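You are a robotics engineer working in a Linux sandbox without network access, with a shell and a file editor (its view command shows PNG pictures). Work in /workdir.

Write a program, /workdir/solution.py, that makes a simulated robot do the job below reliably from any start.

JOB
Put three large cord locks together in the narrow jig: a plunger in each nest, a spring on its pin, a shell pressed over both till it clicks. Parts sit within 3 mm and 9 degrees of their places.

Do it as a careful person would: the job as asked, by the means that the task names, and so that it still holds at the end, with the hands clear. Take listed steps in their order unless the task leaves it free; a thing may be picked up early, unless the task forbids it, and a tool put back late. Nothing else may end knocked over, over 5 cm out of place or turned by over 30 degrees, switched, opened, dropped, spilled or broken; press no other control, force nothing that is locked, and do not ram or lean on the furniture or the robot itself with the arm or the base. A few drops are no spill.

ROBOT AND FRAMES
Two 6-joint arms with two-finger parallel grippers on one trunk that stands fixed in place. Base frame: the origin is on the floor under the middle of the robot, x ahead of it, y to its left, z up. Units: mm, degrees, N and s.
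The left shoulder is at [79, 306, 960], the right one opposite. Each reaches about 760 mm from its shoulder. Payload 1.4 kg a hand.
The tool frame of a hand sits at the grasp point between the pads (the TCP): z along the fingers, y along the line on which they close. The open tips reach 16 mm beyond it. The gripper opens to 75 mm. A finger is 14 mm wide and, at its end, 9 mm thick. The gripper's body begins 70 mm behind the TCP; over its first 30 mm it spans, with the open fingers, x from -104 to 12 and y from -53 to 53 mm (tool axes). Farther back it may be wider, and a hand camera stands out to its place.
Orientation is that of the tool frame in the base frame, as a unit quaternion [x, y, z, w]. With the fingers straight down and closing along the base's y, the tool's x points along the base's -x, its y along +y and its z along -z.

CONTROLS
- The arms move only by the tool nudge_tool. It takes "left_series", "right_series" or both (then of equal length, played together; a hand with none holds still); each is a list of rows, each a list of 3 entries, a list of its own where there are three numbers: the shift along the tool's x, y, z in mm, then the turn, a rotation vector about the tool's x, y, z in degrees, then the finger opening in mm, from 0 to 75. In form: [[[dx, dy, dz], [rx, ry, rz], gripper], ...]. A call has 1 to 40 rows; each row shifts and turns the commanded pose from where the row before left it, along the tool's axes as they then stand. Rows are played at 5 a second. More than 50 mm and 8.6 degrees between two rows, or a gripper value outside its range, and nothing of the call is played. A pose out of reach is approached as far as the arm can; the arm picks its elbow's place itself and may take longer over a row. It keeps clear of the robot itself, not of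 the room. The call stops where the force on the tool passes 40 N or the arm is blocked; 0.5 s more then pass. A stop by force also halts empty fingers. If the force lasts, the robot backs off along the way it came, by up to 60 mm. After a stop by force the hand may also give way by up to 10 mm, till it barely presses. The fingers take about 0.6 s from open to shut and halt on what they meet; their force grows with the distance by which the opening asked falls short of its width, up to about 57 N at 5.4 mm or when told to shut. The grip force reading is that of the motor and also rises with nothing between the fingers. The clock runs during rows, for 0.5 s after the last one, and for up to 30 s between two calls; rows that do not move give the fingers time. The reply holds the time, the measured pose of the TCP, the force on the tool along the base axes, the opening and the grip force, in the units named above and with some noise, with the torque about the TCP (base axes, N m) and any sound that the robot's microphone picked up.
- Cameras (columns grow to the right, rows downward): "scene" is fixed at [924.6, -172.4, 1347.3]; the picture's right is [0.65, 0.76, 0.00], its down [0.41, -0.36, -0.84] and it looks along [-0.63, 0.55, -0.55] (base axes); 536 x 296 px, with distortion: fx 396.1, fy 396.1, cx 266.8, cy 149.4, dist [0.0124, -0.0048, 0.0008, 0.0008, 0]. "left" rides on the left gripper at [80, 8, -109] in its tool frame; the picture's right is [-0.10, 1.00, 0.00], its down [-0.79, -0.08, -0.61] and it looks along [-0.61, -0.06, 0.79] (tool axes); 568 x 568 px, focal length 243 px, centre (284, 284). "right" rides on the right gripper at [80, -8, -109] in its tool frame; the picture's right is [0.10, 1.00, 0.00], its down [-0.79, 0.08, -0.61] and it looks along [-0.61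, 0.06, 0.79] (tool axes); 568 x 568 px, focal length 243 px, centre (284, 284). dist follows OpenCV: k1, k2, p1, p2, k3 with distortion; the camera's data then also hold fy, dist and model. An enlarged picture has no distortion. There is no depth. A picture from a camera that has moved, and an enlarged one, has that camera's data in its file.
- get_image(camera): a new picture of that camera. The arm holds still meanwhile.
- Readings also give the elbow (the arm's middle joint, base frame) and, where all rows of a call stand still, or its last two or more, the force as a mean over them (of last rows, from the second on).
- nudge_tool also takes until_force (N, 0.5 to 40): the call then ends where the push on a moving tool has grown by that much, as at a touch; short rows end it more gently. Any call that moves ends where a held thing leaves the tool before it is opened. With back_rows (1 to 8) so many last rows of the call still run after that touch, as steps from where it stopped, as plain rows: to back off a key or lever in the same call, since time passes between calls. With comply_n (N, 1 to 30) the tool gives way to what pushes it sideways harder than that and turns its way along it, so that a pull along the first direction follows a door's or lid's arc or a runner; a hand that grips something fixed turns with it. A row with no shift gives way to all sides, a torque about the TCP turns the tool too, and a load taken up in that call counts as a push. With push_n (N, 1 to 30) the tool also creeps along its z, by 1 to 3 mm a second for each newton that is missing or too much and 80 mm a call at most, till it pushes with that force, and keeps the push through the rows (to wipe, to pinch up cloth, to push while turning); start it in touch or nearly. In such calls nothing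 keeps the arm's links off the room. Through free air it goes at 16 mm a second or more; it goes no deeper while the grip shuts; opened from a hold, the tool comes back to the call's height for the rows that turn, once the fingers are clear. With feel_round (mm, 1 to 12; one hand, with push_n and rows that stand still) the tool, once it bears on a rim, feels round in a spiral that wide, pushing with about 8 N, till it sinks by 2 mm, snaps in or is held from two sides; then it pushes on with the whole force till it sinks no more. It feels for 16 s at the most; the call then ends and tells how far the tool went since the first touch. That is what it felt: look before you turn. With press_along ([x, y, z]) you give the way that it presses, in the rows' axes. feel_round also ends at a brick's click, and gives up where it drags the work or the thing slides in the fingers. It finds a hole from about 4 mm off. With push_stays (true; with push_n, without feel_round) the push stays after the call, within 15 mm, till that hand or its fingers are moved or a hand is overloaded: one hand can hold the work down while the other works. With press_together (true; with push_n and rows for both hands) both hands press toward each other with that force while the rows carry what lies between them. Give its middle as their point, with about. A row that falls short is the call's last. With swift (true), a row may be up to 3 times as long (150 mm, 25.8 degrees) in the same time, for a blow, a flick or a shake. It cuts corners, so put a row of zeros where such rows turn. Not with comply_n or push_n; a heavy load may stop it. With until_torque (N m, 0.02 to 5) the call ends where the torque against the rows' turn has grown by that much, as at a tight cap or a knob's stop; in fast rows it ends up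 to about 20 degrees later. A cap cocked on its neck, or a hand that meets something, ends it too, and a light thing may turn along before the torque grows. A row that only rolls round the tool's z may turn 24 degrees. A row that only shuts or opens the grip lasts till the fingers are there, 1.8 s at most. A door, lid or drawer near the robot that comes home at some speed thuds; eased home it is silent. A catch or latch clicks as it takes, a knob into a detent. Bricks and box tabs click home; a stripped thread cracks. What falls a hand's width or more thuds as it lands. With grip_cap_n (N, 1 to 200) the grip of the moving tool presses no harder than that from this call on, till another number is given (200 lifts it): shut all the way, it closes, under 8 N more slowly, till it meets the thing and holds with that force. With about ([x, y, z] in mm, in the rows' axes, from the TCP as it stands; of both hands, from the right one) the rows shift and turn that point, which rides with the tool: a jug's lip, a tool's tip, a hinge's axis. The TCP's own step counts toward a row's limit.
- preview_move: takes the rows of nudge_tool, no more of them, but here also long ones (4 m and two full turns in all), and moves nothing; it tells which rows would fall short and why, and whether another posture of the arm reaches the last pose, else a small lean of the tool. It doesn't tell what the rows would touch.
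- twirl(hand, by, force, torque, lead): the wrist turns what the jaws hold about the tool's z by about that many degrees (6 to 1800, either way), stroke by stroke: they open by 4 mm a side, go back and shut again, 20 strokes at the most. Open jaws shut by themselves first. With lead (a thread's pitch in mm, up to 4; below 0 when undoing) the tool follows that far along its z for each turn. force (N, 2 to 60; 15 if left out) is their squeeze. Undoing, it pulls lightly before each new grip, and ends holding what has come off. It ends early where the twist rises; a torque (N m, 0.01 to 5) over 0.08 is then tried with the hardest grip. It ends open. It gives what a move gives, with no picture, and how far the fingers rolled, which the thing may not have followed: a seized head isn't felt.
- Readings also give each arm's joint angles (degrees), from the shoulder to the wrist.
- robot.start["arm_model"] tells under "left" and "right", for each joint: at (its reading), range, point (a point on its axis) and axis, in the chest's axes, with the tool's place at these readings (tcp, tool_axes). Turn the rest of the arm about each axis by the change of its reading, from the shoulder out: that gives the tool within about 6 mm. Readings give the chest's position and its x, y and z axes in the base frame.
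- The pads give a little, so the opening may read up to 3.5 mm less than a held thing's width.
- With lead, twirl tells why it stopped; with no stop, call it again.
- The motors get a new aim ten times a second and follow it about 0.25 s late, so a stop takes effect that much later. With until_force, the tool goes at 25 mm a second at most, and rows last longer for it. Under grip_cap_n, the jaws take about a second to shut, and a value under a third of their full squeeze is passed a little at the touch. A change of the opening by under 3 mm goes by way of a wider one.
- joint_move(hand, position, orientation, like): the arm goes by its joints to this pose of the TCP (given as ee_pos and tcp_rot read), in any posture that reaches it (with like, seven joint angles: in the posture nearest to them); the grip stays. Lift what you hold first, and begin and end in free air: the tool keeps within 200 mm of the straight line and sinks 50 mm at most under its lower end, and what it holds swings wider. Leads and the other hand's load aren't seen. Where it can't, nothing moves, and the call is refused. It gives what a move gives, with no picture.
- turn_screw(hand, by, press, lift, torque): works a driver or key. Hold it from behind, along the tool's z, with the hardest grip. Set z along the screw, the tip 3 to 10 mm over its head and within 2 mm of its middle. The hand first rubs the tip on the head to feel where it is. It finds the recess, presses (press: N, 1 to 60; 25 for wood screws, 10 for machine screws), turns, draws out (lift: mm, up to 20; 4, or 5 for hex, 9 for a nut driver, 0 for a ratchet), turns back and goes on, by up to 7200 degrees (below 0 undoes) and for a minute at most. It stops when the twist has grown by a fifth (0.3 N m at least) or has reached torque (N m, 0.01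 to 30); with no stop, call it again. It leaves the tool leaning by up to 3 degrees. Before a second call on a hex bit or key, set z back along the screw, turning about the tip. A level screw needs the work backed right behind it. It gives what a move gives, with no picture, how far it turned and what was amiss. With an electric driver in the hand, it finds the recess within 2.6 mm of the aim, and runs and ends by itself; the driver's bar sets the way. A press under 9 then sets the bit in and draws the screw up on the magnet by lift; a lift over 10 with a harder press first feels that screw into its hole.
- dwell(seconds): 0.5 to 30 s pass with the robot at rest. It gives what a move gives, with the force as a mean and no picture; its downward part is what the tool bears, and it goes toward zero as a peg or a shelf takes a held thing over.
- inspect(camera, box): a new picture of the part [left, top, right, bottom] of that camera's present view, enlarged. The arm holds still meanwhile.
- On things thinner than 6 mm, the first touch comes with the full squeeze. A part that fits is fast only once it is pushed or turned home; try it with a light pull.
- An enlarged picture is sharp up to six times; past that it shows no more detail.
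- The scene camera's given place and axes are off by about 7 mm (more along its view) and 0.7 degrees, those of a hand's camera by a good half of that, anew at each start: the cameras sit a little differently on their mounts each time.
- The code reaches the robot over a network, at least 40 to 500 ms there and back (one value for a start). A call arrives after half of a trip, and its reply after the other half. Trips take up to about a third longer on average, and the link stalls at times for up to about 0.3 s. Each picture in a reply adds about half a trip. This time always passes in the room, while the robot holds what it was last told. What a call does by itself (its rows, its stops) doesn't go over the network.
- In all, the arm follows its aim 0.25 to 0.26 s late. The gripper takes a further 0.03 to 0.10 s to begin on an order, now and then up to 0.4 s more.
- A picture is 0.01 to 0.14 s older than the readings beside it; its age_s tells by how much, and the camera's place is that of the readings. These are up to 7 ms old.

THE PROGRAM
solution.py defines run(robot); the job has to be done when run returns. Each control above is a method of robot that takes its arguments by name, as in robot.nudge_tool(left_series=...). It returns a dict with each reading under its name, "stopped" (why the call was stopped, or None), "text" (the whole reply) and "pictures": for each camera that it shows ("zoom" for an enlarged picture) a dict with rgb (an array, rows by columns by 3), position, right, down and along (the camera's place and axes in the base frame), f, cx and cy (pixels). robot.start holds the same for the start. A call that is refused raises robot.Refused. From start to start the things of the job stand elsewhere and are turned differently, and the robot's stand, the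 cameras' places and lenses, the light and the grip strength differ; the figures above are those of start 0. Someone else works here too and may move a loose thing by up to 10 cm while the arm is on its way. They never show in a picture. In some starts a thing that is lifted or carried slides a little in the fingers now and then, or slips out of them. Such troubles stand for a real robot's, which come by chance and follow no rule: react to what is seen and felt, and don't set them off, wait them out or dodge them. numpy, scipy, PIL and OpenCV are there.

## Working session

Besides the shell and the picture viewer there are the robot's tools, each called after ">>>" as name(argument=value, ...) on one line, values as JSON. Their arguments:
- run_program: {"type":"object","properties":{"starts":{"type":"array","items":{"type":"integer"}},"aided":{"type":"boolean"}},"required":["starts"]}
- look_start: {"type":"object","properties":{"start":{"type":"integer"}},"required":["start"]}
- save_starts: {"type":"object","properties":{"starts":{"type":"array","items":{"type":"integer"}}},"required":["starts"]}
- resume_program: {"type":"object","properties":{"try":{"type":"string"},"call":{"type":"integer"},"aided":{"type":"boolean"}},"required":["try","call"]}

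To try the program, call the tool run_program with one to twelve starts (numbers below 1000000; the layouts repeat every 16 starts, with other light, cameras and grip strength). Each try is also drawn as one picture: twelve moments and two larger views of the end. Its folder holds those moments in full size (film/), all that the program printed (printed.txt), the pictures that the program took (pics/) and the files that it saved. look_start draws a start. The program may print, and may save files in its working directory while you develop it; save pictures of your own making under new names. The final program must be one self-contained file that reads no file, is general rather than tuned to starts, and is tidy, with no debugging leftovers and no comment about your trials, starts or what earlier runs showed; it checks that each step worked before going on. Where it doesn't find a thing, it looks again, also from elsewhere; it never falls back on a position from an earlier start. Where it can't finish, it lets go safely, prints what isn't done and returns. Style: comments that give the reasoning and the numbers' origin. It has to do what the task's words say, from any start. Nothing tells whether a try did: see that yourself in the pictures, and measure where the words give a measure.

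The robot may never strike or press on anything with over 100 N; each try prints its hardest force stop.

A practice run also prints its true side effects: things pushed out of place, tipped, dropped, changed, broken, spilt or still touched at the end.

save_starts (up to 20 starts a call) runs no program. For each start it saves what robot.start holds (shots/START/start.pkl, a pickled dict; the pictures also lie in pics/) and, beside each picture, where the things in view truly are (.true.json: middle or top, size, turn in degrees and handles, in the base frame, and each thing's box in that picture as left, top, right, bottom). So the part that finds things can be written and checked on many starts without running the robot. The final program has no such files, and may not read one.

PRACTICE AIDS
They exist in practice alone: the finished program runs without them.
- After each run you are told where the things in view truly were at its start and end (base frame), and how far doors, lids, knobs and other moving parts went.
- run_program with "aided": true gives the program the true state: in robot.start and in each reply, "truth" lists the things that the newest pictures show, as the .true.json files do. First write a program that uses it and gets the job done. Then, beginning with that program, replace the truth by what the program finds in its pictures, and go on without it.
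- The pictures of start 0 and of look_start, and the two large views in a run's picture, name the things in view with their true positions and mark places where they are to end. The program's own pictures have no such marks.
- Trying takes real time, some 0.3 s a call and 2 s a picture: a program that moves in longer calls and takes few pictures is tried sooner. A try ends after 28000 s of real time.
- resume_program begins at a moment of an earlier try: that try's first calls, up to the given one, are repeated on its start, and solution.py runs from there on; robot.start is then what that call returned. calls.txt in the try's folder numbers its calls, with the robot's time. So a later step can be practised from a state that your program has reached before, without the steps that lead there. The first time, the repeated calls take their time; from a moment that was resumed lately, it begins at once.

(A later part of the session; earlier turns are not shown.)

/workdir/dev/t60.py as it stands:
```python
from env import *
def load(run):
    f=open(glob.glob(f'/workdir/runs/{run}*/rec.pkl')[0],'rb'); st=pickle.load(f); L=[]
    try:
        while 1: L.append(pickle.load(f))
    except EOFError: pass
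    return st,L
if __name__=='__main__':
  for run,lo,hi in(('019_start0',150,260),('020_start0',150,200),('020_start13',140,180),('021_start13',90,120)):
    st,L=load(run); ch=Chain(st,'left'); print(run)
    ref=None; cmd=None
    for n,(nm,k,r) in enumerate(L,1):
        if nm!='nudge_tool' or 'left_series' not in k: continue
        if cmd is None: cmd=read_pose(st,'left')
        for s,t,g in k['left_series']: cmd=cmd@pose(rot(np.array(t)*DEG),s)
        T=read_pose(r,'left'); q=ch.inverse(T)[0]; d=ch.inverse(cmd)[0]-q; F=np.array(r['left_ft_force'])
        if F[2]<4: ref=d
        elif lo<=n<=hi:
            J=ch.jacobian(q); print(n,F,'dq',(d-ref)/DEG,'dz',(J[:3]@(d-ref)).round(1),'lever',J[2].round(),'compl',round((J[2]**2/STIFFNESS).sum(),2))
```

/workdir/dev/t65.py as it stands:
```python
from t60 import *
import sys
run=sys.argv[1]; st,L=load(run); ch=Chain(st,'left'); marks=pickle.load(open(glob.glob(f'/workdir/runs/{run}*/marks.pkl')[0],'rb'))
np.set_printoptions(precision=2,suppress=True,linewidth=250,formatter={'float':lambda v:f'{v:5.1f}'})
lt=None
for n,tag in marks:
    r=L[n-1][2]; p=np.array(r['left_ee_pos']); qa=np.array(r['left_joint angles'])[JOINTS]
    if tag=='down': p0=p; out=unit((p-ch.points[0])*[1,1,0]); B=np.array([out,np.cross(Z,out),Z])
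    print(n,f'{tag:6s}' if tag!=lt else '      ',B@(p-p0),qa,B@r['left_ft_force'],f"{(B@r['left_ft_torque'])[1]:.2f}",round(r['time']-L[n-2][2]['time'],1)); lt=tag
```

```bash
cd /workdir/dev; cat e22.py; OMP_NUM_THREADS=1 timeout 200 python t65.py 024_start8; cat ../runs/024*/log.txt | cut -c1-400 | head -60
```

```text
def run(robot):
    R = _R[0] = Rec(robot); arm = Arm(R, 'left'); ch = arm.chain; marks = []
    def go(deg):
        arm.follow(joint_line(ch, arm.q, np.array(deg) * DEG, 25))
    def rows(tag, moves, n=1, **kw):
        for _ in range(n):
            Rm = state['R']
            rs = [[(Rm.T @ np.array(m[:3], float)).tolist(), (Rm.T @ np.array(m[3:] or [0, 0, 0], float)).tolist(), 40] for m in moves]
            r = R.nudge_tool(left_series=rs, **kw)
            if tag: marks.append((R.n, tag))
    def jm(tag, T):
        try:
            r = R.joint_move(hand='left', position=T[:3, 3].tolist(), orientation=Rotation.from_matrix(T[:3, :3]).as_quat().tolist())
            if tag: marks.append((R.n, tag))
            if not state.get('told'): print(r['text']); state['told'] = 1
        except R.Refused as e: print('refused', e)
    state = {}
    for posture in ([10, 52, 44, 52, 85, -10], [10, 30, 85, 45, 85, -10]):
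        go(posture)
        state['R'] = arm.read[:3, :3]; T = arm.read
        out = unit((arm.read[:3, 3] - ch.points[0]) * [1, 1, 0]); side = np.cross(Z, out); O = [0, 0, 0]
        def v(a): return list(a)
        rows('down', [v(-4 * Z), v(-4 * Z), O])
        for _ in range(8): jm(None, shift(0, 0, 15) @ T); jm('jm', T)
        for k in range(10): jm('jmout', shift(0.3 * (k + 1) * out) @ T)
        for k in range(8): jm('jmside', shift(3 * out + 0.3 * (k + 1) * side) @ T)
        rows('zero', [O], 2)
        rows('tiny', [v(0.01 * Z)], 5)
        for _ in range(8): rows(None, [v(15 * Z)]); rows('uf', [v(-15 * Z)], until_force=30)
        rows('roll', [O + v(3 * T[:3, 2]), O + v(-3 * T[:3, 2]), O], 8)
        rows('side', [v(10 * side), O, v(-10 * side), O], 10)
        rows('side3', [v(0.3 * side)], 14)
        r = R.nudge_tool(left_series=[[O, O, 40]]); arm.sync(read_pose(r, 'left')); arm.rest = arm.q
    _pk.dump(marks, open('marks.pkl', 'wb'))
2 down   [  0.0   0.0   0.0] [ 10.1  52.5  45.2  50.1  84.0 -10.0] [  7.3   0.2   2.0] 0.07 1.2
4 jm     [ -5.2  -1.1   5.9] [ 10.2  52.4  43.7  52.7  84.2  -9.9] [ 12.2   1.1   1.3] 0.06 0.9
6        [ -5.6  -0.8   6.1] [ 10.2  52.2  44.0  52.6  84.3  -9.9] [ 11.8   0.6   1.8] 0.09 0.8
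8        [ -5.0  -1.1   5.7] [ 10.2  52.5  43.6  52.8  84.3  -9.9] [ 11.6   0.5   1.4] 0.07 0.9
10        [ -4.3  -0.8   6.6] [ 10.2  52.6  43.4  52.8  84.3  -9.9] [ 12.4  -0.4   1.7] 0.09 0.8
12        [ -5.3  -0.9   6.2] [ 10.2  52.4  43.6  52.9  84.3  -9.9] [ 12.8   0.5   1.7] 0.06 0.8
14        [ -5.3  -0.9   5.4] [ 10.2  52.4  43.7  52.7  84.3  -9.9] [ 12.2   0.7   2.1] 0.07 0.8
16        [ -5.1  -0.8   6.1] [ 10.2  52.4  43.6  52.8  84.3  -9.9] [ 11.6  -0.1   1.9] 0.06 0.8
18        [ -4.1  -1.0   6.4] [ 10.2  52.5  43.4  52.8  84.3  -9.9] [ 12.2   0.6   1.7] 0.07 0.8
19 jmout  [ -3.0  -0.8   6.7] [ 10.2  52.3  44.0  51.9  84.3  -9.9] [  6.1  -0.1  -0.5] 0.07 0.7
20        [ -3.0  -0.8   6.8] [ 10.2  52.3  44.0  51.9  84.3  -9.9] [  5.4   0.7   0.2] 0.04 0.8
21        [ -0.9  -0.8   9.3] [ 10.2  52.3  43.5  51.9  84.3  -9.9] [ -6.3   0.7  -1.9] 0.06 0.7
22        [ -0.8  -1.3   9.5] [ 10.3  52.3  43.5  51.9  84.3  -9.9] [ -1.3   1.1  -1.8] 0.05 0.8
23        [  0.9  -1.0  12.3] [ 10.3  52.4  42.9  51.9  84.3  -9.9] [ -9.4  -0.3  -3.1] 0.00 0.7
24        [  1.0  -1.0  12.3] [ 10.3  52.4  42.9  51.9  84.3  -9.9] [ -8.6   0.7  -2.4] -0.03 0.8
25        [  2.7  -1.2  13.8] [ 10.3  52.6  42.4  51.9  84.3  -9.9] [-12.6  -0.7  -2.4] -0.07 0.7
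26        [  2.8  -1.2  13.7] [ 10.3  52.6  42.3  51.9  84.3  -9.9] [-12.3  -0.3  -3.3] -0.05 0.8
27        [  3.3  -0.9  13.4] [ 10.3  52.8  42.1  51.9  84.3  -9.9] [-11.8   0.4  -2.1] -0.05 0.7
28        [  3.4  -0.9  13.4] [ 10.3  52.8  42.1  51.9  84.3  -9.9] [-11.4   0.6  -1.5] -0.05 0.8
29 jmside [  3.4  -0.9  13.4] [ 10.3  52.8  42.1  51.9  84.3  -9.9] [-10.8  -0.2  -3.4] -0.04 0.9
30        [  3.5  -0.8  13.4] [ 10.3  52.8  42.1  51.9  84.3  -9.9] [-10.4   0.9  -2.8] -0.06 0.8
31        [  4.3   0.2  13.7] [ 10.1  53.0  41.7  51.9  84.3  -9.9] [-11.9   0.7  -2.7] -0.06 0.7
32        [  4.3   0.3  13.5] [ 10.1  53.0  41.6  52.0  84.3  -9.9] [-12.0  -0.6  -2.8] -0.07 0.8
33        [  4.4   0.4  13.5] [ 10.1  53.0  41.6  52.0  84.3  -9.9] [-11.8   0.4  -1.8] -0.07 0.7
34        [  4.4   0.4  13.5] [ 10.1  53.0  41.6  52.0  84.3  -9.9] [-10.7  -1.3  -1.7] -0.09 0.8
35        [  4.5   1.2  13.7] [ 10.0  53.0  41.6  52.0  84.3  -9.9] [  2.1   0.0   1.9] -0.10 0.7
36        [  4.5   1.2  13.6] [ 10.0  53.0  41.6  52.0  84.3  -9.9] [  1.7   0.3   1.2] -0.05 0.8
37 zero   [  4.5   1.2  13.5] [ 10.0  53.0  41.7  52.0  84.3  -9.9] [  0.2   0.2   0.4] -0.05 0.7
38        [  4.4   1.2  13.4] [ 10.0  53.0  41.7  52.0  84.3  -9.9] [  1.7   0.2   0.8] -0.06 0.8
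39 tiny   [  4.4   1.2  13.3] [ 10.0  53.0  41.7  52.0  84.3  -9.9] [  0.2  -0.6   0.0] -0.02 0.7
40        [  4.4   1.2  13.2] [ 10.0  53.0  41.7  52.0  84.3  -9.9] [ -0.1   0.3   0.9] -0.06 0.8
41        [  4.2   1.1  13.2] [ 10.0  53.0  41.7  52.0  84.3  -9.9] [ -0.7   0.2   1.6] -0.06 0.7
42        [  4.1   1.3  13.2] [ 10.0  53.0  41.7  52.0  84.3  -9.9] [ -9.9  -0.1  -2.8] -0.05 0.9
43        [  3.9   1.4  13.6] [ 10.0  53.1  41.5  52.2  84.2  -9.9] [-11.4   0.2  -2.7] -0.04 0.7
45 uf     [ -1.2   1.2   6.4] [ 10.0  53.8  41.1  53.7  84.2  -9.9] [ 12.2   0.8   1.5] 0.09 1.1
47        [ -1.1   1.3   6.2] [ 10.0  53.9  40.9  53.8  84.2  -9.9] [ 12.9   0.8   1.8] 0.07 1.1
49        [ -1.1   1.3   6.6] [ 10.0  53.8  41.0  53.8  84.2  -9.9] [ 12.9  -0.1   1.8] 0.07 1.1
51        [ -1.0   1.2   6.1] [ 10.0  53.9  41.0  53.8  84.2  -9.9] [ 13.2   0.3   1.2] 0.05 1.1
53        [ -0.4   1.6   7.1] [ 10.0  53.9  40.8  53.8  84.2  -9.9] [ 11.7  -0.2   1.8] 0.08 1.1
55        [ -0.7   1.4   6.4] [ 10.0  53.9  41.0  53.8  84.2  -9.9] [ 12.7  -0.2   1.2] 0.06 1.1
57        [ -1.3   1.1   6.0] [ 10.0  53.8  41.1  53.8  84.2  -9.9] [ 11.8   0.3   1.7] 0.10 1.2
59        [ -0.4   1.2   6.8] [ 10.0  54.0  40.6  54.0  84.2  -9.9] [ 12.6   0.9   1.8] 0.10 1.2
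60 roll   [  3.4   1.0  12.0] [ 10.1  53.8  40.3  53.3  84.3 -10.6] [ -7.8   1.2  -3.3] -0.04 1.1
61        [  0.8   1.4   8.1] [ 10.1  53.7  41.0  53.3  84.3 -10.6] [  1.2   0.5  -1.9] 0.03 1.2
62        [  3.9   1.4  12.8] [ 10.1  53.8  40.1  53.3  84.3 -10.4] [ -9.5  -0.2  -2.6] -0.02 1.1
63        [  2.5   2.1  10.5] [ 10.0  53.7  40.6  53.2  84.2 -10.6] [ -5.5  -0.7  -2.5] -0.02 1.2
64        [  1.3   2.3   9.2] [ 10.0  53.7  40.9  53.2  84.3 -10.5] [  7.4   0.2   1.0] 0.10 1.1
65        [  1.4   2.2   9.3] [ 10.0  53.7  40.9  53.2  84.3 -10.6] [  9.2   0.9   2.3] 0.05 1.2
66        [  1.7   2.2   9.5] [ 10.0  53.7  40.9  53.2  84.3 -10.4] [ -5.1   0.0  -3.1] -0.01 1.1
67        [  0.0   1.9   6.7] [ 10.0  53.6  41.5  53.2  84.2 -10.6] [ 12.9   0.2   2.1] 0.06 1.2
68 side   [  0.6   2.5   7.8] [  9.9  53.6  41.3  53.2  84.2 -10.6] [  0.7   0.2  -2.3] 0.04 1.3
69        [  3.5   2.1  12.5] [ 10.0  53.7  40.4  53.2  84.2 -10.4] [ -6.8  -0.3  -0.6] -0.03 1.4
70        [  4.2   2.5  14.1] [  9.9  53.7  40.0  53.2  84.2 -10.4] [ -4.4  -0.3   0.0] -0.08 1.3
71        [  2.7   2.6  11.1] [  9.9  53.7  40.6  53.2  84.2 -10.4] [ -5.1  -0.4  -1.0] -0.02 1.4
72        [  3.7   2.6  12.7] [  9.9  53.7  40.3  53.2  84.2 -10.4] [ -6.3   0.8  -1.9] -0.05 1.3
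73        [  3.2   2.7  12.4] [  9.9  53.8  40.2  53.4  84.2 -10.4] [  5.5   0.6   2.4] -0.06 1.4
74        [  3.2   3.0  12.3] [  9.9  53.8  40.2  53.4  84.2 -10.4] [  3.4   1.1   1.4] -0.03 1.4
75        [  3.4   2.2  12.5] [  9.9  53.8  40.1  53.4  84.2 -10.4] [  2.1   0.5   2.2] -0.01 1.3
76        [  1.8   2.6  10.3] [  9.9  53.8  40.5  53.4  84.2 -10.4] [  8.4   1.0   2.1] -0.01 1.4
77        [  2.4   2.5  11.1] [  9.9  53.8  40.4  53.4  84.2 -10.4] [  8.5   0.3   1.6] -0.02 1.3
78 side3  [  2.4   2.7  10.9] [  9.9  53.8  40.4  53.4  84.2 -10.4] [  0.9  -0.4  -0.1] -0.00 0.8
79        [  2.4   2.7  10.9] [  9.9  53.8  40.4  53.4  84.2 -10.4] [  0.7   1.0   0.1] -0.00 0.9
80        [  2.4   2.7  10.9] [  9.9  53.8  40.4  53.4  84.2 -10.4] [  0.1  -0.1  -0.9] 0.00 0.8
81        [  3.5   3.8  12.4] [  9.8  53.9  40.1  53.4  84.2 -10.4] [-10.3  -0.4  -2.6] -0.03 0.8
82        [  3.6   3.8  12.4] [  9.8  53.9  40.1  53.4  84.2 -10.4] [ -8.8  -0.3  -2.5] -0.05 0.7
83        [  3.6   3.8  12.4] [  9.8  53.9  40.1  53.4  84.2 -10.4] [ -8.9   0.3  -2.6] -0.07 0.8
84        [  3.8   4.5  12.8] [  9.7  53.9  40.0  53.4  84.2 -10.4] [-10.7  -1.2  -3.0] -0.06 0.7
85        [  3.8   4.5  12.9] [  9.7  53.9  40.0  53.4  84.2 -10.4] [ -9.9  -0.7  -2.5] -0.04 0.8
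86        [  4.1   5.2  13.3] [  9.6  53.9  39.9  53.4  84.2 -10.4] [-12.0  -0.0  -3.2] -0.04 0.7
87        [  4.1   5.2  13.3] [  9.6  53.9  39.9  53.4  84.2 -10.4] [-11.2  -0.2  -3.0] -0.05 0.8
88        [  5.5   5.7  14.2] [  9.6  54.1  39.4  53.5  84.2 -10.4] [-12.6  -0.6  -2.5] -0.09 0.7
89        [  5.3   5.6  14.2] [  9.6  54.1  39.3  53.5  84.2 -10.4] [-12.2  -0.1  -1.8] -0.09 0.8
90        [  5.4   5.7  14.2] [  9.6  54.1  39.3  53.5  84.2 -10.4] [-11.2  -1.2  -1.7] -0.07 0.7
91        [  5.3   6.1  14.2] [  9.6  54.1  39.3  53.5  84.2 -10.4] [ -4.0  -1.1   0.4] -0.08 0.8
94 down   [  0.0   0.0   0.0] [ 10.3  29.6  86.7  43.9  85.4  -9.0] [  4.2   0.2   1.7] 0.04 1.2
96 jm     [ -2.6   0.4   7.9] [ 10.2  29.7  84.7  47.1  85.3  -9.1] [ -1.0  -0.9   1.4] 0.11 0.8
98        [ -3.1   0.7   7.5] [ 10.2  29.7  84.8  47.0  85.3  -9.1] [  0.2   0.6   2.8] 0.06 0.7
100        [ -2.3   0.5   8.2] [ 10.2  29.7  84.6  47.1  85.3  -9.1] [ -0.8  -1.0   2.0] 0.07 0.8
102        [ -2.2   0.8   7.9] [ 10.2  29.7  84.6  47.1  85.3  -9.1] [ -1.2  -0.3   2.7] 0.07 0.8
104        [ -3.1   1.2   7.1] [ 10.1  29.7  84.7  47.1  85.3  -9.1] [  0.8  -0.3   1.4] 0.09 0.8
106        [ -3.3   0.6   7.1] [ 10.2  29.7  84.8  47.1  85.3  -9.1] [  1.1  -0.1   1.1] 0.06 0.8
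108        [ -3.4   0.6   6.6] [ 10.2  29.7  84.9  47.0  85.3  -9.1] [  0.8  -0.8   2.1] 0.05 0.8
110        [ -2.8   0.5   7.3] [ 10.2  29.7  84.7  47.1  85.3  -9.1] [  0.5   0.5   2.1] 0.07 0.8
111 jmout  [ -0.9   0.6   7.6] [ 10.2  29.7  84.7  46.6  85.3  -9.1] [ -1.0   0.4   1.7] 0.06 0.7
112        [ -1.0   0.6   7.6] [ 10.2  29.7  84.7  46.6  85.3  -9.1] [ -0.5   0.1   2.4] 0.04 0.8
113        [ -1.0   0.6   7.5] [ 10.2  29.7  84.7  46.6  85.3  -9.1] [ -1.1  -0.5   1.3] 0.09 0.7
114        [ -1.2   0.7   5.6] [ 10.2  30.0  84.7  46.6  85.3  -9.1] [ -7.0   0.3  -0.7] 0.04 0.8
115        [ -1.1   0.7   5.8] [ 10.2  30.0  84.6  46.6  85.3  -9.1] [ -6.8  -0.8  -1.4] 0.07 0.7
116        [ -0.8   0.8   6.0] [ 10.2  30.0  84.6  46.6  85.3  -9.1] [ -6.9  -0.6  -0.8] 0.06 0.8
117        [ -0.3   0.6   6.3] [ 10.2  30.0  84.5  46.6  85.3  -9.1] [ -6.5   0.2  -1.6] 0.00 0.7
118        [  1.1   0.7   6.7] [ 10.2  30.2  84.2  46.6  85.3  -9.1] [ -6.6  -0.2  -0.1] 0.07 0.8
119        [  1.2   0.7   6.7] [ 10.2  30.2  84.2  46.6  85.3  -9.1] [ -7.0  -0.9  -2.1] 0.02 0.7
120        [  1.3   0.8   6.8] [ 10.2  30.2  84.2  46.6  85.3  -9.1] [ -6.4  -0.1  -0.3] 0.03 0.8
121 jmside [  1.7   1.3   6.6] [ 10.1  30.3  84.1  46.6  85.3  -9.1] [ -7.2   0.1  -1.1] 0.04 0.7
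122        [  1.8   1.2   6.6] [ 10.1  30.3  84.0  46.6  85.3  -9.1] [ -6.8  -0.2  -0.8] 0.05 0.8
123        [  1.8   1.2   6.6] [ 10.1  30.3  84.0  46.6  85.3  -9.1] [ -6.7  -0.1  -0.6] 0.03 0.7
124        [  1.9   1.2   6.6] [ 10.1  30.3  84.0  46.6  85.3  -9.1] [ -6.0  -1.6  -0.2] 0.04 0.8
125        [  1.9   2.3   6.4] [ 10.0  30.3  84.0  46.6  85.3  -9.1] [ -5.1  -0.9  -0.2] 0.06 0.7
126        [  2.0   2.3   6.4] [ 10.0  30.4  84.0  46.6  85.3  -9.1] [ -5.8  -0.8  -0.5] 0.01 0.8
127        [  2.0   2.3   6.4] [ 10.0  30.4  84.0  46.6  85.3  -9.1] [ -5.0  -0.6   0.2] 0.03 0.7
128        [  2.0   2.3   6.4] [ 10.0  30.4  84.0  46.6  85.3  -9.1] [ -4.6  -1.1   0.2] 0.00 0.8
129 zero   [  2.0   2.4   6.4] [ 10.0  30.4  84.0  46.6  85.3  -9.1] [ -4.7  -0.7  -0.4] 0.02 0.8
130        [  2.1   2.4   6.4] [ 10.0  30.4  84.0  46.6  85.3  -9.1] [ -5.5  -0.6   0.5] 0.02 0.7
131 tiny   [  2.1   2.4   6.4] [ 10.0  30.4  84.0  46.6  85.3  -9.1] [ -4.2  -0.3  -0.1] 0.03 0.8
132        [  2.1   2.4   6.3] [ 10.0  30.4  84.0  46.6  85.3  -9.1] [ -4.0  -0.9   0.9] -0.02 0.7
133        [  2.1   2.4   6.3] [ 10.0  30.4  84.0  46.6  85.3  -9.1] [ -4.5   0.6  -0.5] 0.07 0.7
134        [  2.2   2.5   6.3] [ 10.0  30.4  84.0  46.6  85.3  -9.1] [ -3.7  -0.4  -0.5] 0.05 0.8
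135        [  2.2   2.5   6.3] [ 10.0  30.4  84.0  46.6  85.3  -9.1] [ -3.7  -0.6  -0.2] -0.02 0.8
137 uf     [  0.4   3.2   7.1] [  9.9  30.4  83.7  47.3  85.3  -9.1] [  0.5  -0.6   1.4] 0.03 1.1
139        [  0.4   2.8   7.0] [  9.9  30.3  83.9  47.2  85.3  -9.1] [  1.7  -0.9   1.5] 0.05 1.2
141        [  0.1   3.6   6.6] [  9.8  30.3  84.0  47.1  85.3  -9.2] [  1.5   0.1   1.2] 0.06 1.2
143        [  0.7   3.4   6.9] [  9.8  30.4  83.8  47.1  85.3  -9.2] [  0.3  -0.4   2.2] 0.05 1.1
145        [  0.1   3.0   6.7] [  9.9  30.3  83.9  47.2  85.3  -9.2] [  1.5  -0.3   2.7] 0.10 1.1
147        [  1.4   2.9   8.0] [  9.9  30.4  83.6  47.2  85.3  -9.2] [ -0.5   0.7   2.3] 0.04 1.1
149        [  1.7   2.7   8.1] [  9.9  30.4  83.5  47.3  85.3  -9.2] [ -0.4   0.2   2.4] 0.07 1.1
151        [  1.3   3.1   7.2] [  9.9  30.4  83.7  47.2  85.3  -9.2] [ -0.5  -0.3   1.9] 0.06 1.1
152 roll   [  1.2   3.2   5.7] [  9.9  30.4  84.0  46.8  85.3  -9.8] [ -2.6  -0.3   1.2] 0.06 1.2
153        [  1.4   3.3   5.2] [  9.9  30.4  84.2  46.6  85.3  -9.9] [ -3.5  -0.3  -0.9] 0.03 1.1
154        [  1.6   3.9   5.1] [  9.8  30.4  84.2  46.5  85.3  -9.9] [ -2.4  -0.1  -0.2] 0.03 1.2
155        [  2.6   4.1   5.8] [  9.8  30.4  84.0  46.5  85.3  -9.9] [ -5.3  -0.8  -2.2] 0.01 1.1
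156        [  1.3   3.5   4.9] [  9.9  30.3  84.3  46.4  85.3  -9.9] [  1.9  -0.2  -0.4] 0.06 1.3
157        [  3.1   4.2   6.0] [  9.8  30.4  84.0  46.4  85.3 -10.0] [ -7.0  -0.8  -1.0] -0.00 1.1
158        [  2.6   4.0   5.9] [  9.8  30.4  84.1  46.4  85.3 -10.0] [  3.7   1.1   0.6] 0.05 1.2
159        [  2.5   4.5   5.5] [  9.7  30.4  84.1  46.4  85.3 -10.0] [ -4.3  -0.0  -1.0] 0.03 1.2
160 side   [  2.6   3.5   6.0] [  9.8  30.4  84.1  46.4  85.1  -9.8] [ -1.9   0.2  -0.6] -0.02 1.3
161        [  3.3   4.0   6.5] [  9.7  30.4  83.9  46.4  85.1  -9.9] [ -0.6   0.9  -0.1] -0.00 1.4
162        [  3.7   4.2   6.8] [  9.7  30.4  83.9  46.4  85.1  -9.9] [  2.4  -0.2   1.1] -0.04 1.3
163        [  3.1   4.4   6.2] [  9.7  30.4  84.0  46.4  85.1  -9.9] [ -0.7   0.7   0.5] 0.03 1.3
164        [  3.4   4.4   6.5] [  9.7  30.4  83.9  46.4  85.1  -9.9] [  2.5  -0.1   2.9] 0.05 1.4
165        [  3.3   4.3   6.4] [  9.7  30.4  83.9  46.4  85.1  -9.9] [  2.3   0.7   1.5] 0.01 1.4
166        [  3.4   4.3   6.4] [  9.7  30.4  83.9  46.4  85.1  -9.9] [ -0.9   0.0   0.3] -0.01 1.3
167        [  3.2   3.5   6.3] [  9.8  30.4  83.9  46.4  85.1  -9.8] [  1.3   0.8   2.0] 0.04 1.4
168        [  3.5   3.4   6.5] [  9.8  30.5  83.9  46.4  85.1  -9.8] [ -0.8   0.4   1.0] -0.00 1.3
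169        [  3.5   3.1   6.4] [  9.9  30.5  83.9  46.4  85.1  -9.8] [  0.6   0.5   0.8] 0.02 1.4
170 side3  [  3.5   3.1   6.4] [  9.9  30.5  83.9  46.4  85.1  -9.8] [  0.0   0.5   1.1] 0.01 0.7
171        [  3.4   3.1   6.3] [  9.9  30.5  83.9  46.4  85.1  -9.8] [  0.7   0.7   1.5] 0.02 0.8
172        [  3.3   4.4   6.1] [  9.7  30.5  83.9  46.4  85.1  -9.8] [ -0.6  -0.0   0.7] 0.01 0.7
173        [  3.3   4.4   6.1] [  9.7  30.5  83.9  46.4  85.1  -9.8] [ -0.1   0.4   0.7] 0.01 0.8
174        [  3.3   4.4   6.1] [  9.7  30.5  83.9  46.4  85.1  -9.8] [ -0.5  -0.5   1.4] 0.00 0.7
175        [  3.3   4.4   6.0] [  9.7  30.5  83.9  46.4  85.1  -9.8] [ -0.7  -0.2   0.4] 0.02 0.8
176        [  3.3   5.0   6.1] [  9.6  30.5  83.9  46.4  85.1  -9.8] [ -0.4  -0.4   1.0] 0.02 0.7
177        [  3.3   5.1   6.0] [  9.6  30.5  83.9  46.4  85.1  -9.8] [ -2.0   0.4   0.1] 0.00 0.9
178        [  4.1   5.4   6.5] [  9.6  30.5  83.8  46.4  85.1  -9.8] [ -6.1   0.2  -1.7] -0.02 0.8
179        [  4.2   5.5   6.5] [  9.6  30.5  83.8  46.4  85.1  -9.8] [ -5.7  -0.4  -2.0] -0.03 0.7
180        [  3.9   6.5   6.5] [  9.4  30.5  83.8  46.4  85.0  -9.8] [ -4.8  -0.8  -0.5] -0.01 0.8
181        [  3.9   6.6   6.5] [  9.4  30.5  83.8  46.4  85.0  -9.8] [ -5.1  -0.1  -1.0] 0.02 0.7
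182        [  3.9   6.6   6.5] [  9.4  30.5  83.7  46.4  85.0  -9.8] [ -5.1  -1.1  -0.3] -0.02 0.8
183        [  4.0   6.6   6.6] [  9.4  30.5  83.7  46.4  85.0  -9.8] [ -4.5  -0.7  -0.6] 0.00 0.7
time: 5.5
left_ee_pos: [624.7, 189.3, 947.6]
left_tcp_rot: [0.181, 0.938, -0.049, 0.291]
left_ft_force: [-5.1, 1.2, -2.1]
left_ft_torque: [-0.04, -0.07, -0.09]
left_width: 39.9
left_grip_force: 0.1
left_joint angles: [10.2, 53.0, 0.0, 38.7, 54.4, 84.2, -9.9]
left_elbow: [285.3, 259.1, 1117.5]
right_ee_pos: [321.1, -94.0, 963.0]
right_tcp_rot: [-0.004, 1.0, 0.005, 0.002]
right_ft_force: [-0.8, 0.1, -0.1]
right_ft_torque: [0.0, 0.01, 0.0]
right_width: 75.0
right_grip_force: 0.1
right_joint angles: [33.9, 20.8, 0.0, 83.7, 75.0, 89.6, 33.5]
right_elbow: [153.6, -237.3, 1208.2]
chest position: [0.0, -0.1, 960.1]
chest axes: [[1.0, 0.0, 0.0], [0.0, 1.0, 0.0], [0.0, 0.0, 1.0]]
```

```bash
cd /workdir/dev; wc -l p*_*.py; cat p5_kin.py p6_arm.py
```

```text
    93 p1_geom.py
    88 p2_shape.py
   198 p3_models.py
   330 p4_fit.py
    96 p5_kin.py
   266 p6_arm.py
   134 p7_space.py
   248 p8_find.py
   244 p90_plan.py
   325 p91_bench.py
   392 p92_job.py
  2414 total
# ----------------------------------------------------------------------------
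# Arm kinematics.
# ----------------------------------------------------------------------------
JOINTS = [0, 1, 3, 4, 5, 6]                   # the third of the seven readings is no joint


def read_pose(reply, hand):
    return pose(Rotation.from_quat(reply[hand + '_tcp_rot']).as_matrix(), reply[hand + '_ee_pos'])


class Chain:
    """An arm: base turn, three parallel pitch joints, then two wrist joints whose axes meet."""

    def __init__(self, start, hand):
        model = start['arm_model'][hand]
        chest = pose(Rotation.from_matrix(np.array(start['chest axes']).T).as_matrix(),
                     start['chest position'])
        at = np.array(model['at'])[JOINTS] * DEG
        axes = unit(np.array(model['axis'])[JOINTS]) @ chest[:3, :3].T
        points = apply(chest, np.array(model['point'])[JOINTS])
        self.limits = np.array(model['range'])[JOINTS] * DEG
        # Undo the readings to get the axes at zero.
        undo = np.eye(4)
        self.axes, self.points = np.zeros((6, 3)), np.zeros((6, 3))
        for k in range(6):
            self.axes[k], self.points[k] = undo[:3, :3] @ axes[k], apply(undo, points[k])
            undo = screw(self.axes[k], self.points[k], -at[k]) @ undo
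        tool = pose(Rotation.from_matrix(np.array(model['tool_axes']).T).as_matrix(), model['tcp'])
        self.tool = undo @ chest @ tool
        # The wrist's centre, and the arm's plane at zero with (out, up) as its coordinates.
        self.wrist = self.points[4] + self.axes[4] * ((self.points[5] - self.points[4]) @ self.axes[4])
        self.out = unit(np.cross(self.axes[1], Z))
        self.flat = [complex((p - self.points[0]) @ self.out, p[2])
                     for p in (*self.points[1:4], self.wrist)]

    def links(self, q):
        frames = [np.eye(4)]
        for k in range(6):
            frames.append(frames[-1] @ screw(self.axes[k], self.points[k], q[k]))
        return frames

    def forward(self, q):
        return self.links(q)[6] @ self.tool

    def jacobian(self, q):
        """The tool's shift and turn (base axes) per radian of each joint."""
        frames = self.links(q)
        tcp = (frames[6] @ self.tool)[:3, 3]
        axes = np.array([F[:3, :3] @ a for F, a in zip(frames, self.axes)])
        points = np.array([apply(F, p) for F, p in zip(frames, self.points)])
        return np.c_[np.cross(axes, tcp - points), axes].T

    def skeleton(self, q):
        """Shoulder, elbow, forearm's end and wrist centre for joint angles (..., 6)."""
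        pitch = np.cumsum(q[..., 1:4], -1)
        flat = self.flat[0] + np.cumsum(np.diff(self.flat) * np.exp(-1j * pitch), -1)
        flat = np.concatenate([np.full_like(flat[..., :1], self.flat[0]), flat], -1)
        way = heading(self.out) + q[..., :1] * np.sign(self.axes[0, 2])
        return np.stack([self.points[0, 0] + flat.real * np.cos(way),
                         self.points[0, 1] + flat.real * np.sin(way), flat.imag], -1)

    def inverse(self, T):
        """Joint angles (elbow up) for tool poses (..., 4, 4), and their least distance from a limit.

        That distance is negative out of reach.
        """
        D = np.asarray(T) @ inv(self.tool)
        wrist = D[..., :3, :3] @ self.wrist + D[..., :3, 3]
        dx, dy = wrist[..., 0] - self.points[0, 0], wrist[..., 1] - self.points[0, 1]
        turn = np.angle((dx + 1j * dy) * np.exp(-1j * heading(self.out)))
        c, s = np.cos(turn)[..., None], np.sin(turn)[..., None]
        out = c * self.out + s * np.cross(Z, self.out)
        side = np.cross(Z, out)
        roll_axis = D[..., :3, :3] @ self.axes[5]
        # At zero the roll axis lies along the pitch axis: the fifth angle is the one between them.
        start = self.axes[5] @ self.axes[1]
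        q5 = np.arccos(np.clip((roll_axis * side).sum(-1) * np.sign(start), -1, 1))
        bend_axis = unit(np.cross(side * np.sign(start), roll_axis))
        bend0 = complex(self.axes[4] @ self.out, self.axes[4, 2])
        pitch = -np.angle(((bend_axis * out).sum(-1) + 1j * bend_axis[..., 2]) / bend0)
        turned = D[..., :3, :3] @ self.axes[4]
        q6 = np.arctan2((np.cross(bend_axis, turned) * roll_axis).sum(-1), (bend_axis * turned).sum(-1))
        shoulder, elbow, fore, centre = self.flat
        span = np.hypot(dx, dy) + 1j * wrist[..., 2] - (centre - fore) * np.exp(-1j * pitch) - shoulder
        a, b, d = abs(elbow - shoulder), abs(fore - elbow), np.abs(span)
        cos_bend = (d * d - a * a - b * b) / (2 * a * b)
        bend = np.arccos(np.clip(cos_bend, -1, 1))
        upper = np.angle(span) + np.arctan2(b * np.sin(bend), a + b * np.cos(bend))
        q2 = np.angle(elbow - shoulder) - upper
        q3 = np.angle(fore - elbow) - (upper - bend) - q2
        q = np.stack([turn * np.sign(self.axes[0, 2]), q2, q3, pitch - q2 - q3, q5, q6], -1)
        q = (q + np.pi) % (2 * np.pi) - np.pi
        room = np.minimum(q - self.limits[:, 0], self.limits[:, 1] - q).min(-1)
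        return q, np.where(cos_bend > 1, (a + b - d) / a - 0.04, room)


# ----------------------------------------------------------------------------
# Cameras and arms.
# ----------------------------------------------------------------------------
class Mishap(Exception):
    """A step has not worked: look again and try anew."""


# Half of each joint's backlash, which the readings do not show, and how far its motor lags behind
# its aim through friction. Both are from small moves to and fro in front of the jig.
BACKLASH = np.array([0.145, 0.07, 0.01, 0.02, 0.065, 0.04]) * DEG
FRICTION = np.array([0.05, 0.3, 0.05, 0.55, 0.45, 0.5]) * DEG
# N mm per radian that a joint's motor gives for lagging behind its aim, from presses on the jig.
STIFFNESS = np.array([250, 420, 280, 22, 20, 20]) * 1e3
# A load of so many N is a touch: the force reading's noise is under 1 N.
TOUCH = 3.5
LINK_BALL = np.r_[box(28, 28, 28), 48 * np.eye(3), -48 * np.eye(3)]


class Camera:
    def __init__(self, robot, name, node):
        self.robot, self.name, self.node = robot, name, node
        self.whole = View(robot.start['pictures'][name], node)
        self.blockers = []

    def look(self, point=None, radius=0.0):
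        """A new picture, enlarged till it just holds a ball round the point."""
        size = self.whole.size
        zoom = 0 if point is None else min(size.min() / (2 * radius * self.whole.scale(point)), 6)
        if zoom < 1.15:
            return View(self.robot.get_image(camera=self.name)['pictures'][self.name], self.node, self.blockers)
        half = size / zoom / 2
        middle = np.clip(self.whole.project(point), half, size - half)
        return View(self.enlarged(np.r_[middle - half, middle + half].round()), self.node, self.blockers)

    def enlarged(self, frame):
        return self.robot.inspect(camera=self.name, box=[int(v) for v in frame])['pictures']['zoom']

    def scan(self, points, fineness):
        """Enlarged pictures, joined into one, that show these points at up to so many pixels per mm."""
        size, uv = self.whole.size, self.whole.project(points)
        tile = np.round(size / np.clip(fineness / self.whole.scale(points.mean(0)), 1.5, 6))
        # Neighbours overlap by two pixels, as the whole picture is slightly distorted.
        cells = np.unique((uv - uv.min(0)) // (tile - 2), axis=0)
        corners = np.unique(np.clip(np.floor(uv.min(0)) + cells * (tile - 2), 0, size - tile), axis=0)
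        pictures = [self.enlarged(np.r_[corner, corner + tile]) for corner in corners]
        first = pictures[0]
        places = np.round([[first['cx'] - p['cx'], first['cy'] - p['cy']] for p in pictures]).astype(int)
        places -= places.min(0)
        height, width = first['rgb'].shape[:2]
        rgb = np.empty((*(places.max(0)[::-1] + (height, width)), 3), np.uint8)
        rgb[:] = np.median(np.concatenate([p['rgb'][::8, ::8] for p in pictures]), (0, 1))
        for (u, v), p in zip(places, pictures):
            rgb[v:v + height, u:u + width] = p['rgb']
        return View(dict(first, rgb=rgb, cx=first['cx'] + places[0, 0], cy=first['cy'] + places[0, 1]),
                    self.node, self.blockers)


class ReadingError:
    """Learns how the tool's true pose differs from its reading: a Gaussian process.

    The sizes come from comparing readings with pictures of the jig: most of the error is a
    constant offset of each joint, a little changes with posture, and half a millimetre
    holds only till the arm has moved on by a few centimetres.
    """

    def __init__(self, chain):
        self.chain, self.places, self.infos, self.pulls = chain, [], [], []
        self.solver = None

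    def place(self, q, travel):
        T, J = self.chain.forward(q), self.chain.jacobian(q)
        turn_only, frame, tool = J.copy(), np.eye(6), np.kron(np.eye(2), T[:3, :3])
        turn_only[:3], frame[:3, 3:] = 0, -skew(T[:3, 3] - [500, 0, TABLE])
        steady = np.c_[J * 1.6 * DEG, turn_only * 0.5 * DEG, frame @ spread(10, 0.7) ** 0.5,
                       tool @ spread(1.5, 0.15) ** 0.5]
        return q, travel, steady, np.c_[J * 0.04 * DEG, spread(0.3, 0.02) ** 0.5]

    @staticmethod
    def kernel(a, b):
        (qa, sa, fa, ga), (qb, sb, fb, gb) = ([np.array(v) for v in zip(*p)] for p in (a, b))
        alike = np.exp(-0.5 * ((qa[:, None] - qb[None]) ** 2).sum(2) / (32 * DEG) ** 2)
        recent = np.exp(-np.abs(sa[:, None] - sb[None]) / 30)
        return (np.vstack(fa) @ np.vstack(fb).T + np.kron(alike, spread(0.9, 0.2))
                + np.kron(recent, np.ones((6, 6))) * (np.vstack(ga) @ np.vstack(gb).T))

    def add(self, q, travel, info, pull):
        if self.places and travel - self.places[-1][1] < 0.5:
            self.infos[-1], self.pulls[-1] = self.infos[-1] + info, self.pulls[-1] + pull
        else:
            # The first fixes are wide pictures of the jig and stay; of the rest the oldest go.
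            for series, item in ((self.places, self.place(q, travel)), (self.infos, info), (self.pulls, pull)):
                series[:] = series[:8] + series[8:][-50:] + [item]
        self.solver = None

    def predict(self, q, travel):
        here = [self.place(q, travel)]
        prior = self.kernel(here, here)
        if not self.places:
            return np.zeros(6), prior
        if self.solver is None:
            info = block_diag(*self.infos)
            self.solver = np.linalg.solve(np.eye(len(info)) + info @ self.kernel(self.places, self.places),
                                          np.c_[np.concatenate(self.pulls), info])
        k = self.kernel(here, self.places)
        cov = prior - k @ self.solver[:, 1:] @ k.T
        return k @ self.solver[:, 0], (cov + cov.T) / 2 + spread(0.1, 0.02)


class Arm:
    """One arm. `tool` is the node of its true pose; the camera and the fingers hang on it."""

    def __init__(self, robot, hand):
        self.robot, self.hand, self.chain = robot, hand, Chain(robot.start, hand)
        self.error = ReadingError(self.chain)
        self.read = read_pose(robot.start, hand)
        self.travel, self.way = 0.0, np.ones(6)          # each joint's last sense of turning
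        self.width = self.opening = min(robot.start[hand + '_width'], 75)
        self.given_mount = inv(self.read) @ View(robot.start['pictures'][hand]).read
        self.tool = Node(self.read)
        self.body = Node(np.eye(4), hand_shape(self.width), parent=self.tool)
        self.camera = Camera(robot, hand, Node(self.given_mount, parent=self.tool))
        self.limbs = Node(np.eye(4))
        # The upward force read after a descent in free air, and what the hand now bears beyond it.
        self.friction, self.load, self.bent = 2.5, 0.0, False
        self.sounds, self.lookouts = [], []
        self.sync(self.read)
        # The joint angles round which the present command holds the arm, and their variance (mm2).
        self.rest, self.doubt, self.lead = self.q, 9.0, 0

    def sync(self, reading=None):
        """Learn from any fit of the tool since the last reading, and take a new one."""
        tool, read = self.tool, self.read
        if reading is not None:
            read = self.chain.forward(self.chain.inverse(reading)[0] - self.way * BACKLASH)
        if tool.cov is not tool.prior_cov and not self.bent:
            after, before = np.linalg.inv(tool.cov), np.linalg.inv(tool.prior_cov)
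            self.error.add(self.q, self.travel, after - before,
                           after @ gap(tool.local, self.read) - before @ gap(tool.prior, self.read))
        moved = gap(read, self.read)
        self.travel += max(norm(moved[:3]) + 60 * norm(moved[3:]) - 0.4, 0)
        self.read, self.q = read, self.chain.inverse(read)[0]
        self.offset, cov = self.error.predict(self.q, self.travel)
        # Under a load the arm bends unread, by about 2 mm for 15 N. Nothing is learned from that.
        self.bent = self.load > TOUCH
        tool.reset(nudged(read, self.offset), cov + self.bent * spread(0.13 * self.load, 0.03 * self.load))
        self.limbs.shape = Shape()
        bones = self.chain.skeleton(self.q)
        for a, b in zip(bones, bones[1:]):
            self.limbs.shape.solid(np.r_[a + LINK_BALL, b + LINK_BALL], edges=False)

    def calibrate(self):
        """Find the camera's true place on the hand from how it sees the fingers, open and nearly shut."""
        mount, tool = self.camera.node, self.tool
        mount.reset(self.given_mount, spread(4, 0.5))
        tool.reset(tool.local, None)
        wide = View(self.robot.start['pictures'][self.hand], mount), Node(np.eye(4), finger_shape(self.width),
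                                                                         parent=tool)
        fit([wide], blurs=(6, 4, 2, 1), step=3, seek=10)
        self.grip(14)
        close = self.look(self.tool.T[:3, 3], 36), Node(np.eye(4), finger_shape(self.width), parent=tool)
        close[0].blockers = []
        tool.reset(tool.local, None)
        fit([wide, close], blurs=(4, 2, 1, 1), step=3, seek=3)
        mount.reset(mount.local, None)
        self.sync()

    def look(self, point=None, radius=0.0):
        view = self.camera.look(point, radius)
        self.sync(view.read @ inv(self.given_mount))
        return view

    def joints(self, goal):
        """The joint readings at which the tool truly has this pose."""
        q = self.chain.inverse(nudged(goal, -self.offset))[0]
        far = norm(gap(goal, self.tool.T)[:3])
        return self.chain.inverse(nudged(goal, -self.error.predict(q, self.travel + far)[0]))[0]

    def follow(self, path, touch=False, push=None):
        """Go through joint angles, one a row. With `touch` the hand may come to bear on something.

        A joint that turns back has its friction and backlash taken up at once, so that all start together.
        With `push`, one number a row, the aims lead further by what makes the tool push straight down so hard.
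        """
        def aim():
            return self.chain.forward(self.rest + self.way * (FRICTION + BACKLASH) + self.lead)

        last, rows, first, farthest, way = aim(), [], self.rest, self.rest, self.way
        for k, q in enumerate(path):
            self.way = np.where((farthest - q) * self.way > 0.03 * DEG, -self.way, self.way)
            farthest = np.where((q - farthest) * self.way > 0, q, farthest)
            self.rest = q
            self.lead = 0 if push is None else -push[k] * self.chain.jacobian(q)[2] / STIFFNESS
            step = gap(aim(), last)
            pieces = int(max(norm(step[:3]) / 48, norm(step[3:]) / (8.4 * DEG))) + 1
            for _ in range(pieces):
                new = nudged(last, step / pieces)
                row, last = inv(last) @ new, new
                rows.append([row[:3, 3].tolist(), (rotvec(row[:3, :3]) / DEG).tolist(), self.opening])
        rows.append([[0, 0, 0], [0, 0, 0], self.opening])
        for k in range(0, len(rows), 40):
            reply = self.robot.nudge_tool(**{self.hand + '_series': rows[k:k + 40]})
            self.sounds.append(str(reply.get('heard')))
            self.width, self.force = reply[self.hand + '_width'], np.array(reply[self.hand + '_ft_force'])
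            self.load = max(self.force[2] - self.friction, 0) * touch
            self.body.shape = hand_shape(self.width)
            self.sync(read_pose(reply, self.hand))
            if reply['stopped']:
                # After a stop the command is the reading.
                self.rest, self.lead, self.doubt = self.q - self.way * FRICTION, 0, 9.0
                raise Mishap(f"the {self.hand} arm was stopped: {reply['stopped']}")
        far = norm(self.chain.jacobian(self.q)[:3] @ (self.rest - first))
        if far and push is None and not self.bent:
            # The arm sticks at random within 0.5 mm of where the command holds it: average that out.
            self.doubt += 0.15 ** 2 + (0.03 * far) ** 2 + 0.5 ** 2 * (self.way != way)[:4].any()
            gain = self.doubt / (self.doubt + 0.5 ** 2)
            self.rest = self.rest + (self.q - self.rest) * [gain, gain, gain, gain, 1, 1]
            self.doubt *= 1 - gain

    def line(self, start, end, pace):
        """Joint angles that take the tool straight from one set to another, `pace` mm a row."""
        a, b = self.chain.forward(start), self.chain.forward(end)
        step = gap(b, a)
        count = int(max(norm(step[:3]) / pace, norm(step[3:]) / (6 * DEG))) + 1
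        return list(self.chain.inverse(np.array([nudged(a, step * (k + 1) / count) for k in range(count)]))[0])

    def gentle(self, goal):
        """Joint angles for a pose. The last two joints are sticky: the others make up for small turns of them."""
        q = self.joints(goal)
        J, spared = self.chain.jacobian(q)[:3], (q - self.rest) * (np.arange(6) > 3)
        spared[np.abs(spared) > 0.5 * DEG] = 0
        return q - spared + np.r_[np.linalg.solve(J[:, :3], J @ spared), 0, 0, 0]

    def descend(self, goal, touch=False):
        """Come straight down on a pose, from 6 mm at least: that is how the arm lands most exactly."""
        height = max(self.tool.T[2, 3] - goal[2, 3] - 2, 6)
        top = self.gentle(shift(0, 0, height) @ goal)
        self.follow([*self.line(self.rest, top, 8), *self.line(top, self.gentle(goal), 3.5)], touch)
        if not touch:
            self.friction += 0.5 * (self.force[2] - self.friction)

    def rise(self, height):
        """Straight up, as far as the arm reaches."""
        steps = np.linspace(0, height, int(height / 4) + 2)[1:]
        path, room = self.chain.inverse(np.array([shift(0, 0, s) @ self.chain.forward(self.rest) for s in steps]))
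        self.follow(path[:int(np.cumprod(room > 0).sum())])

    def sink(self, depth):
        """Straight down, slowly, maybe onto something."""
        self.follow(self.line(self.rest, self.chain.inverse(shift(0, 0, -depth) @ self.chain.forward(self.rest))[0], 2),
                    True)

    def bear_down(self, start, end):
        """Change the downward push from one force to another, by up to 3 N a row, and hold it briefly."""
        push = np.r_[np.linspace(start, end, int(abs(end - start) / 3) + 2)[1:], end]
        self.follow([self.rest] * len(push), True, push)

    @property
    def empty(self):
        """Fingers that hold something stay at least 2 mm wider than they are asked to."""
        return self.width < self.opening + 0.8

    def grip(self, opening):
        self.opening = float(np.clip(opening, 0, 75))
        self.follow([self.rest] * 3, True)
```

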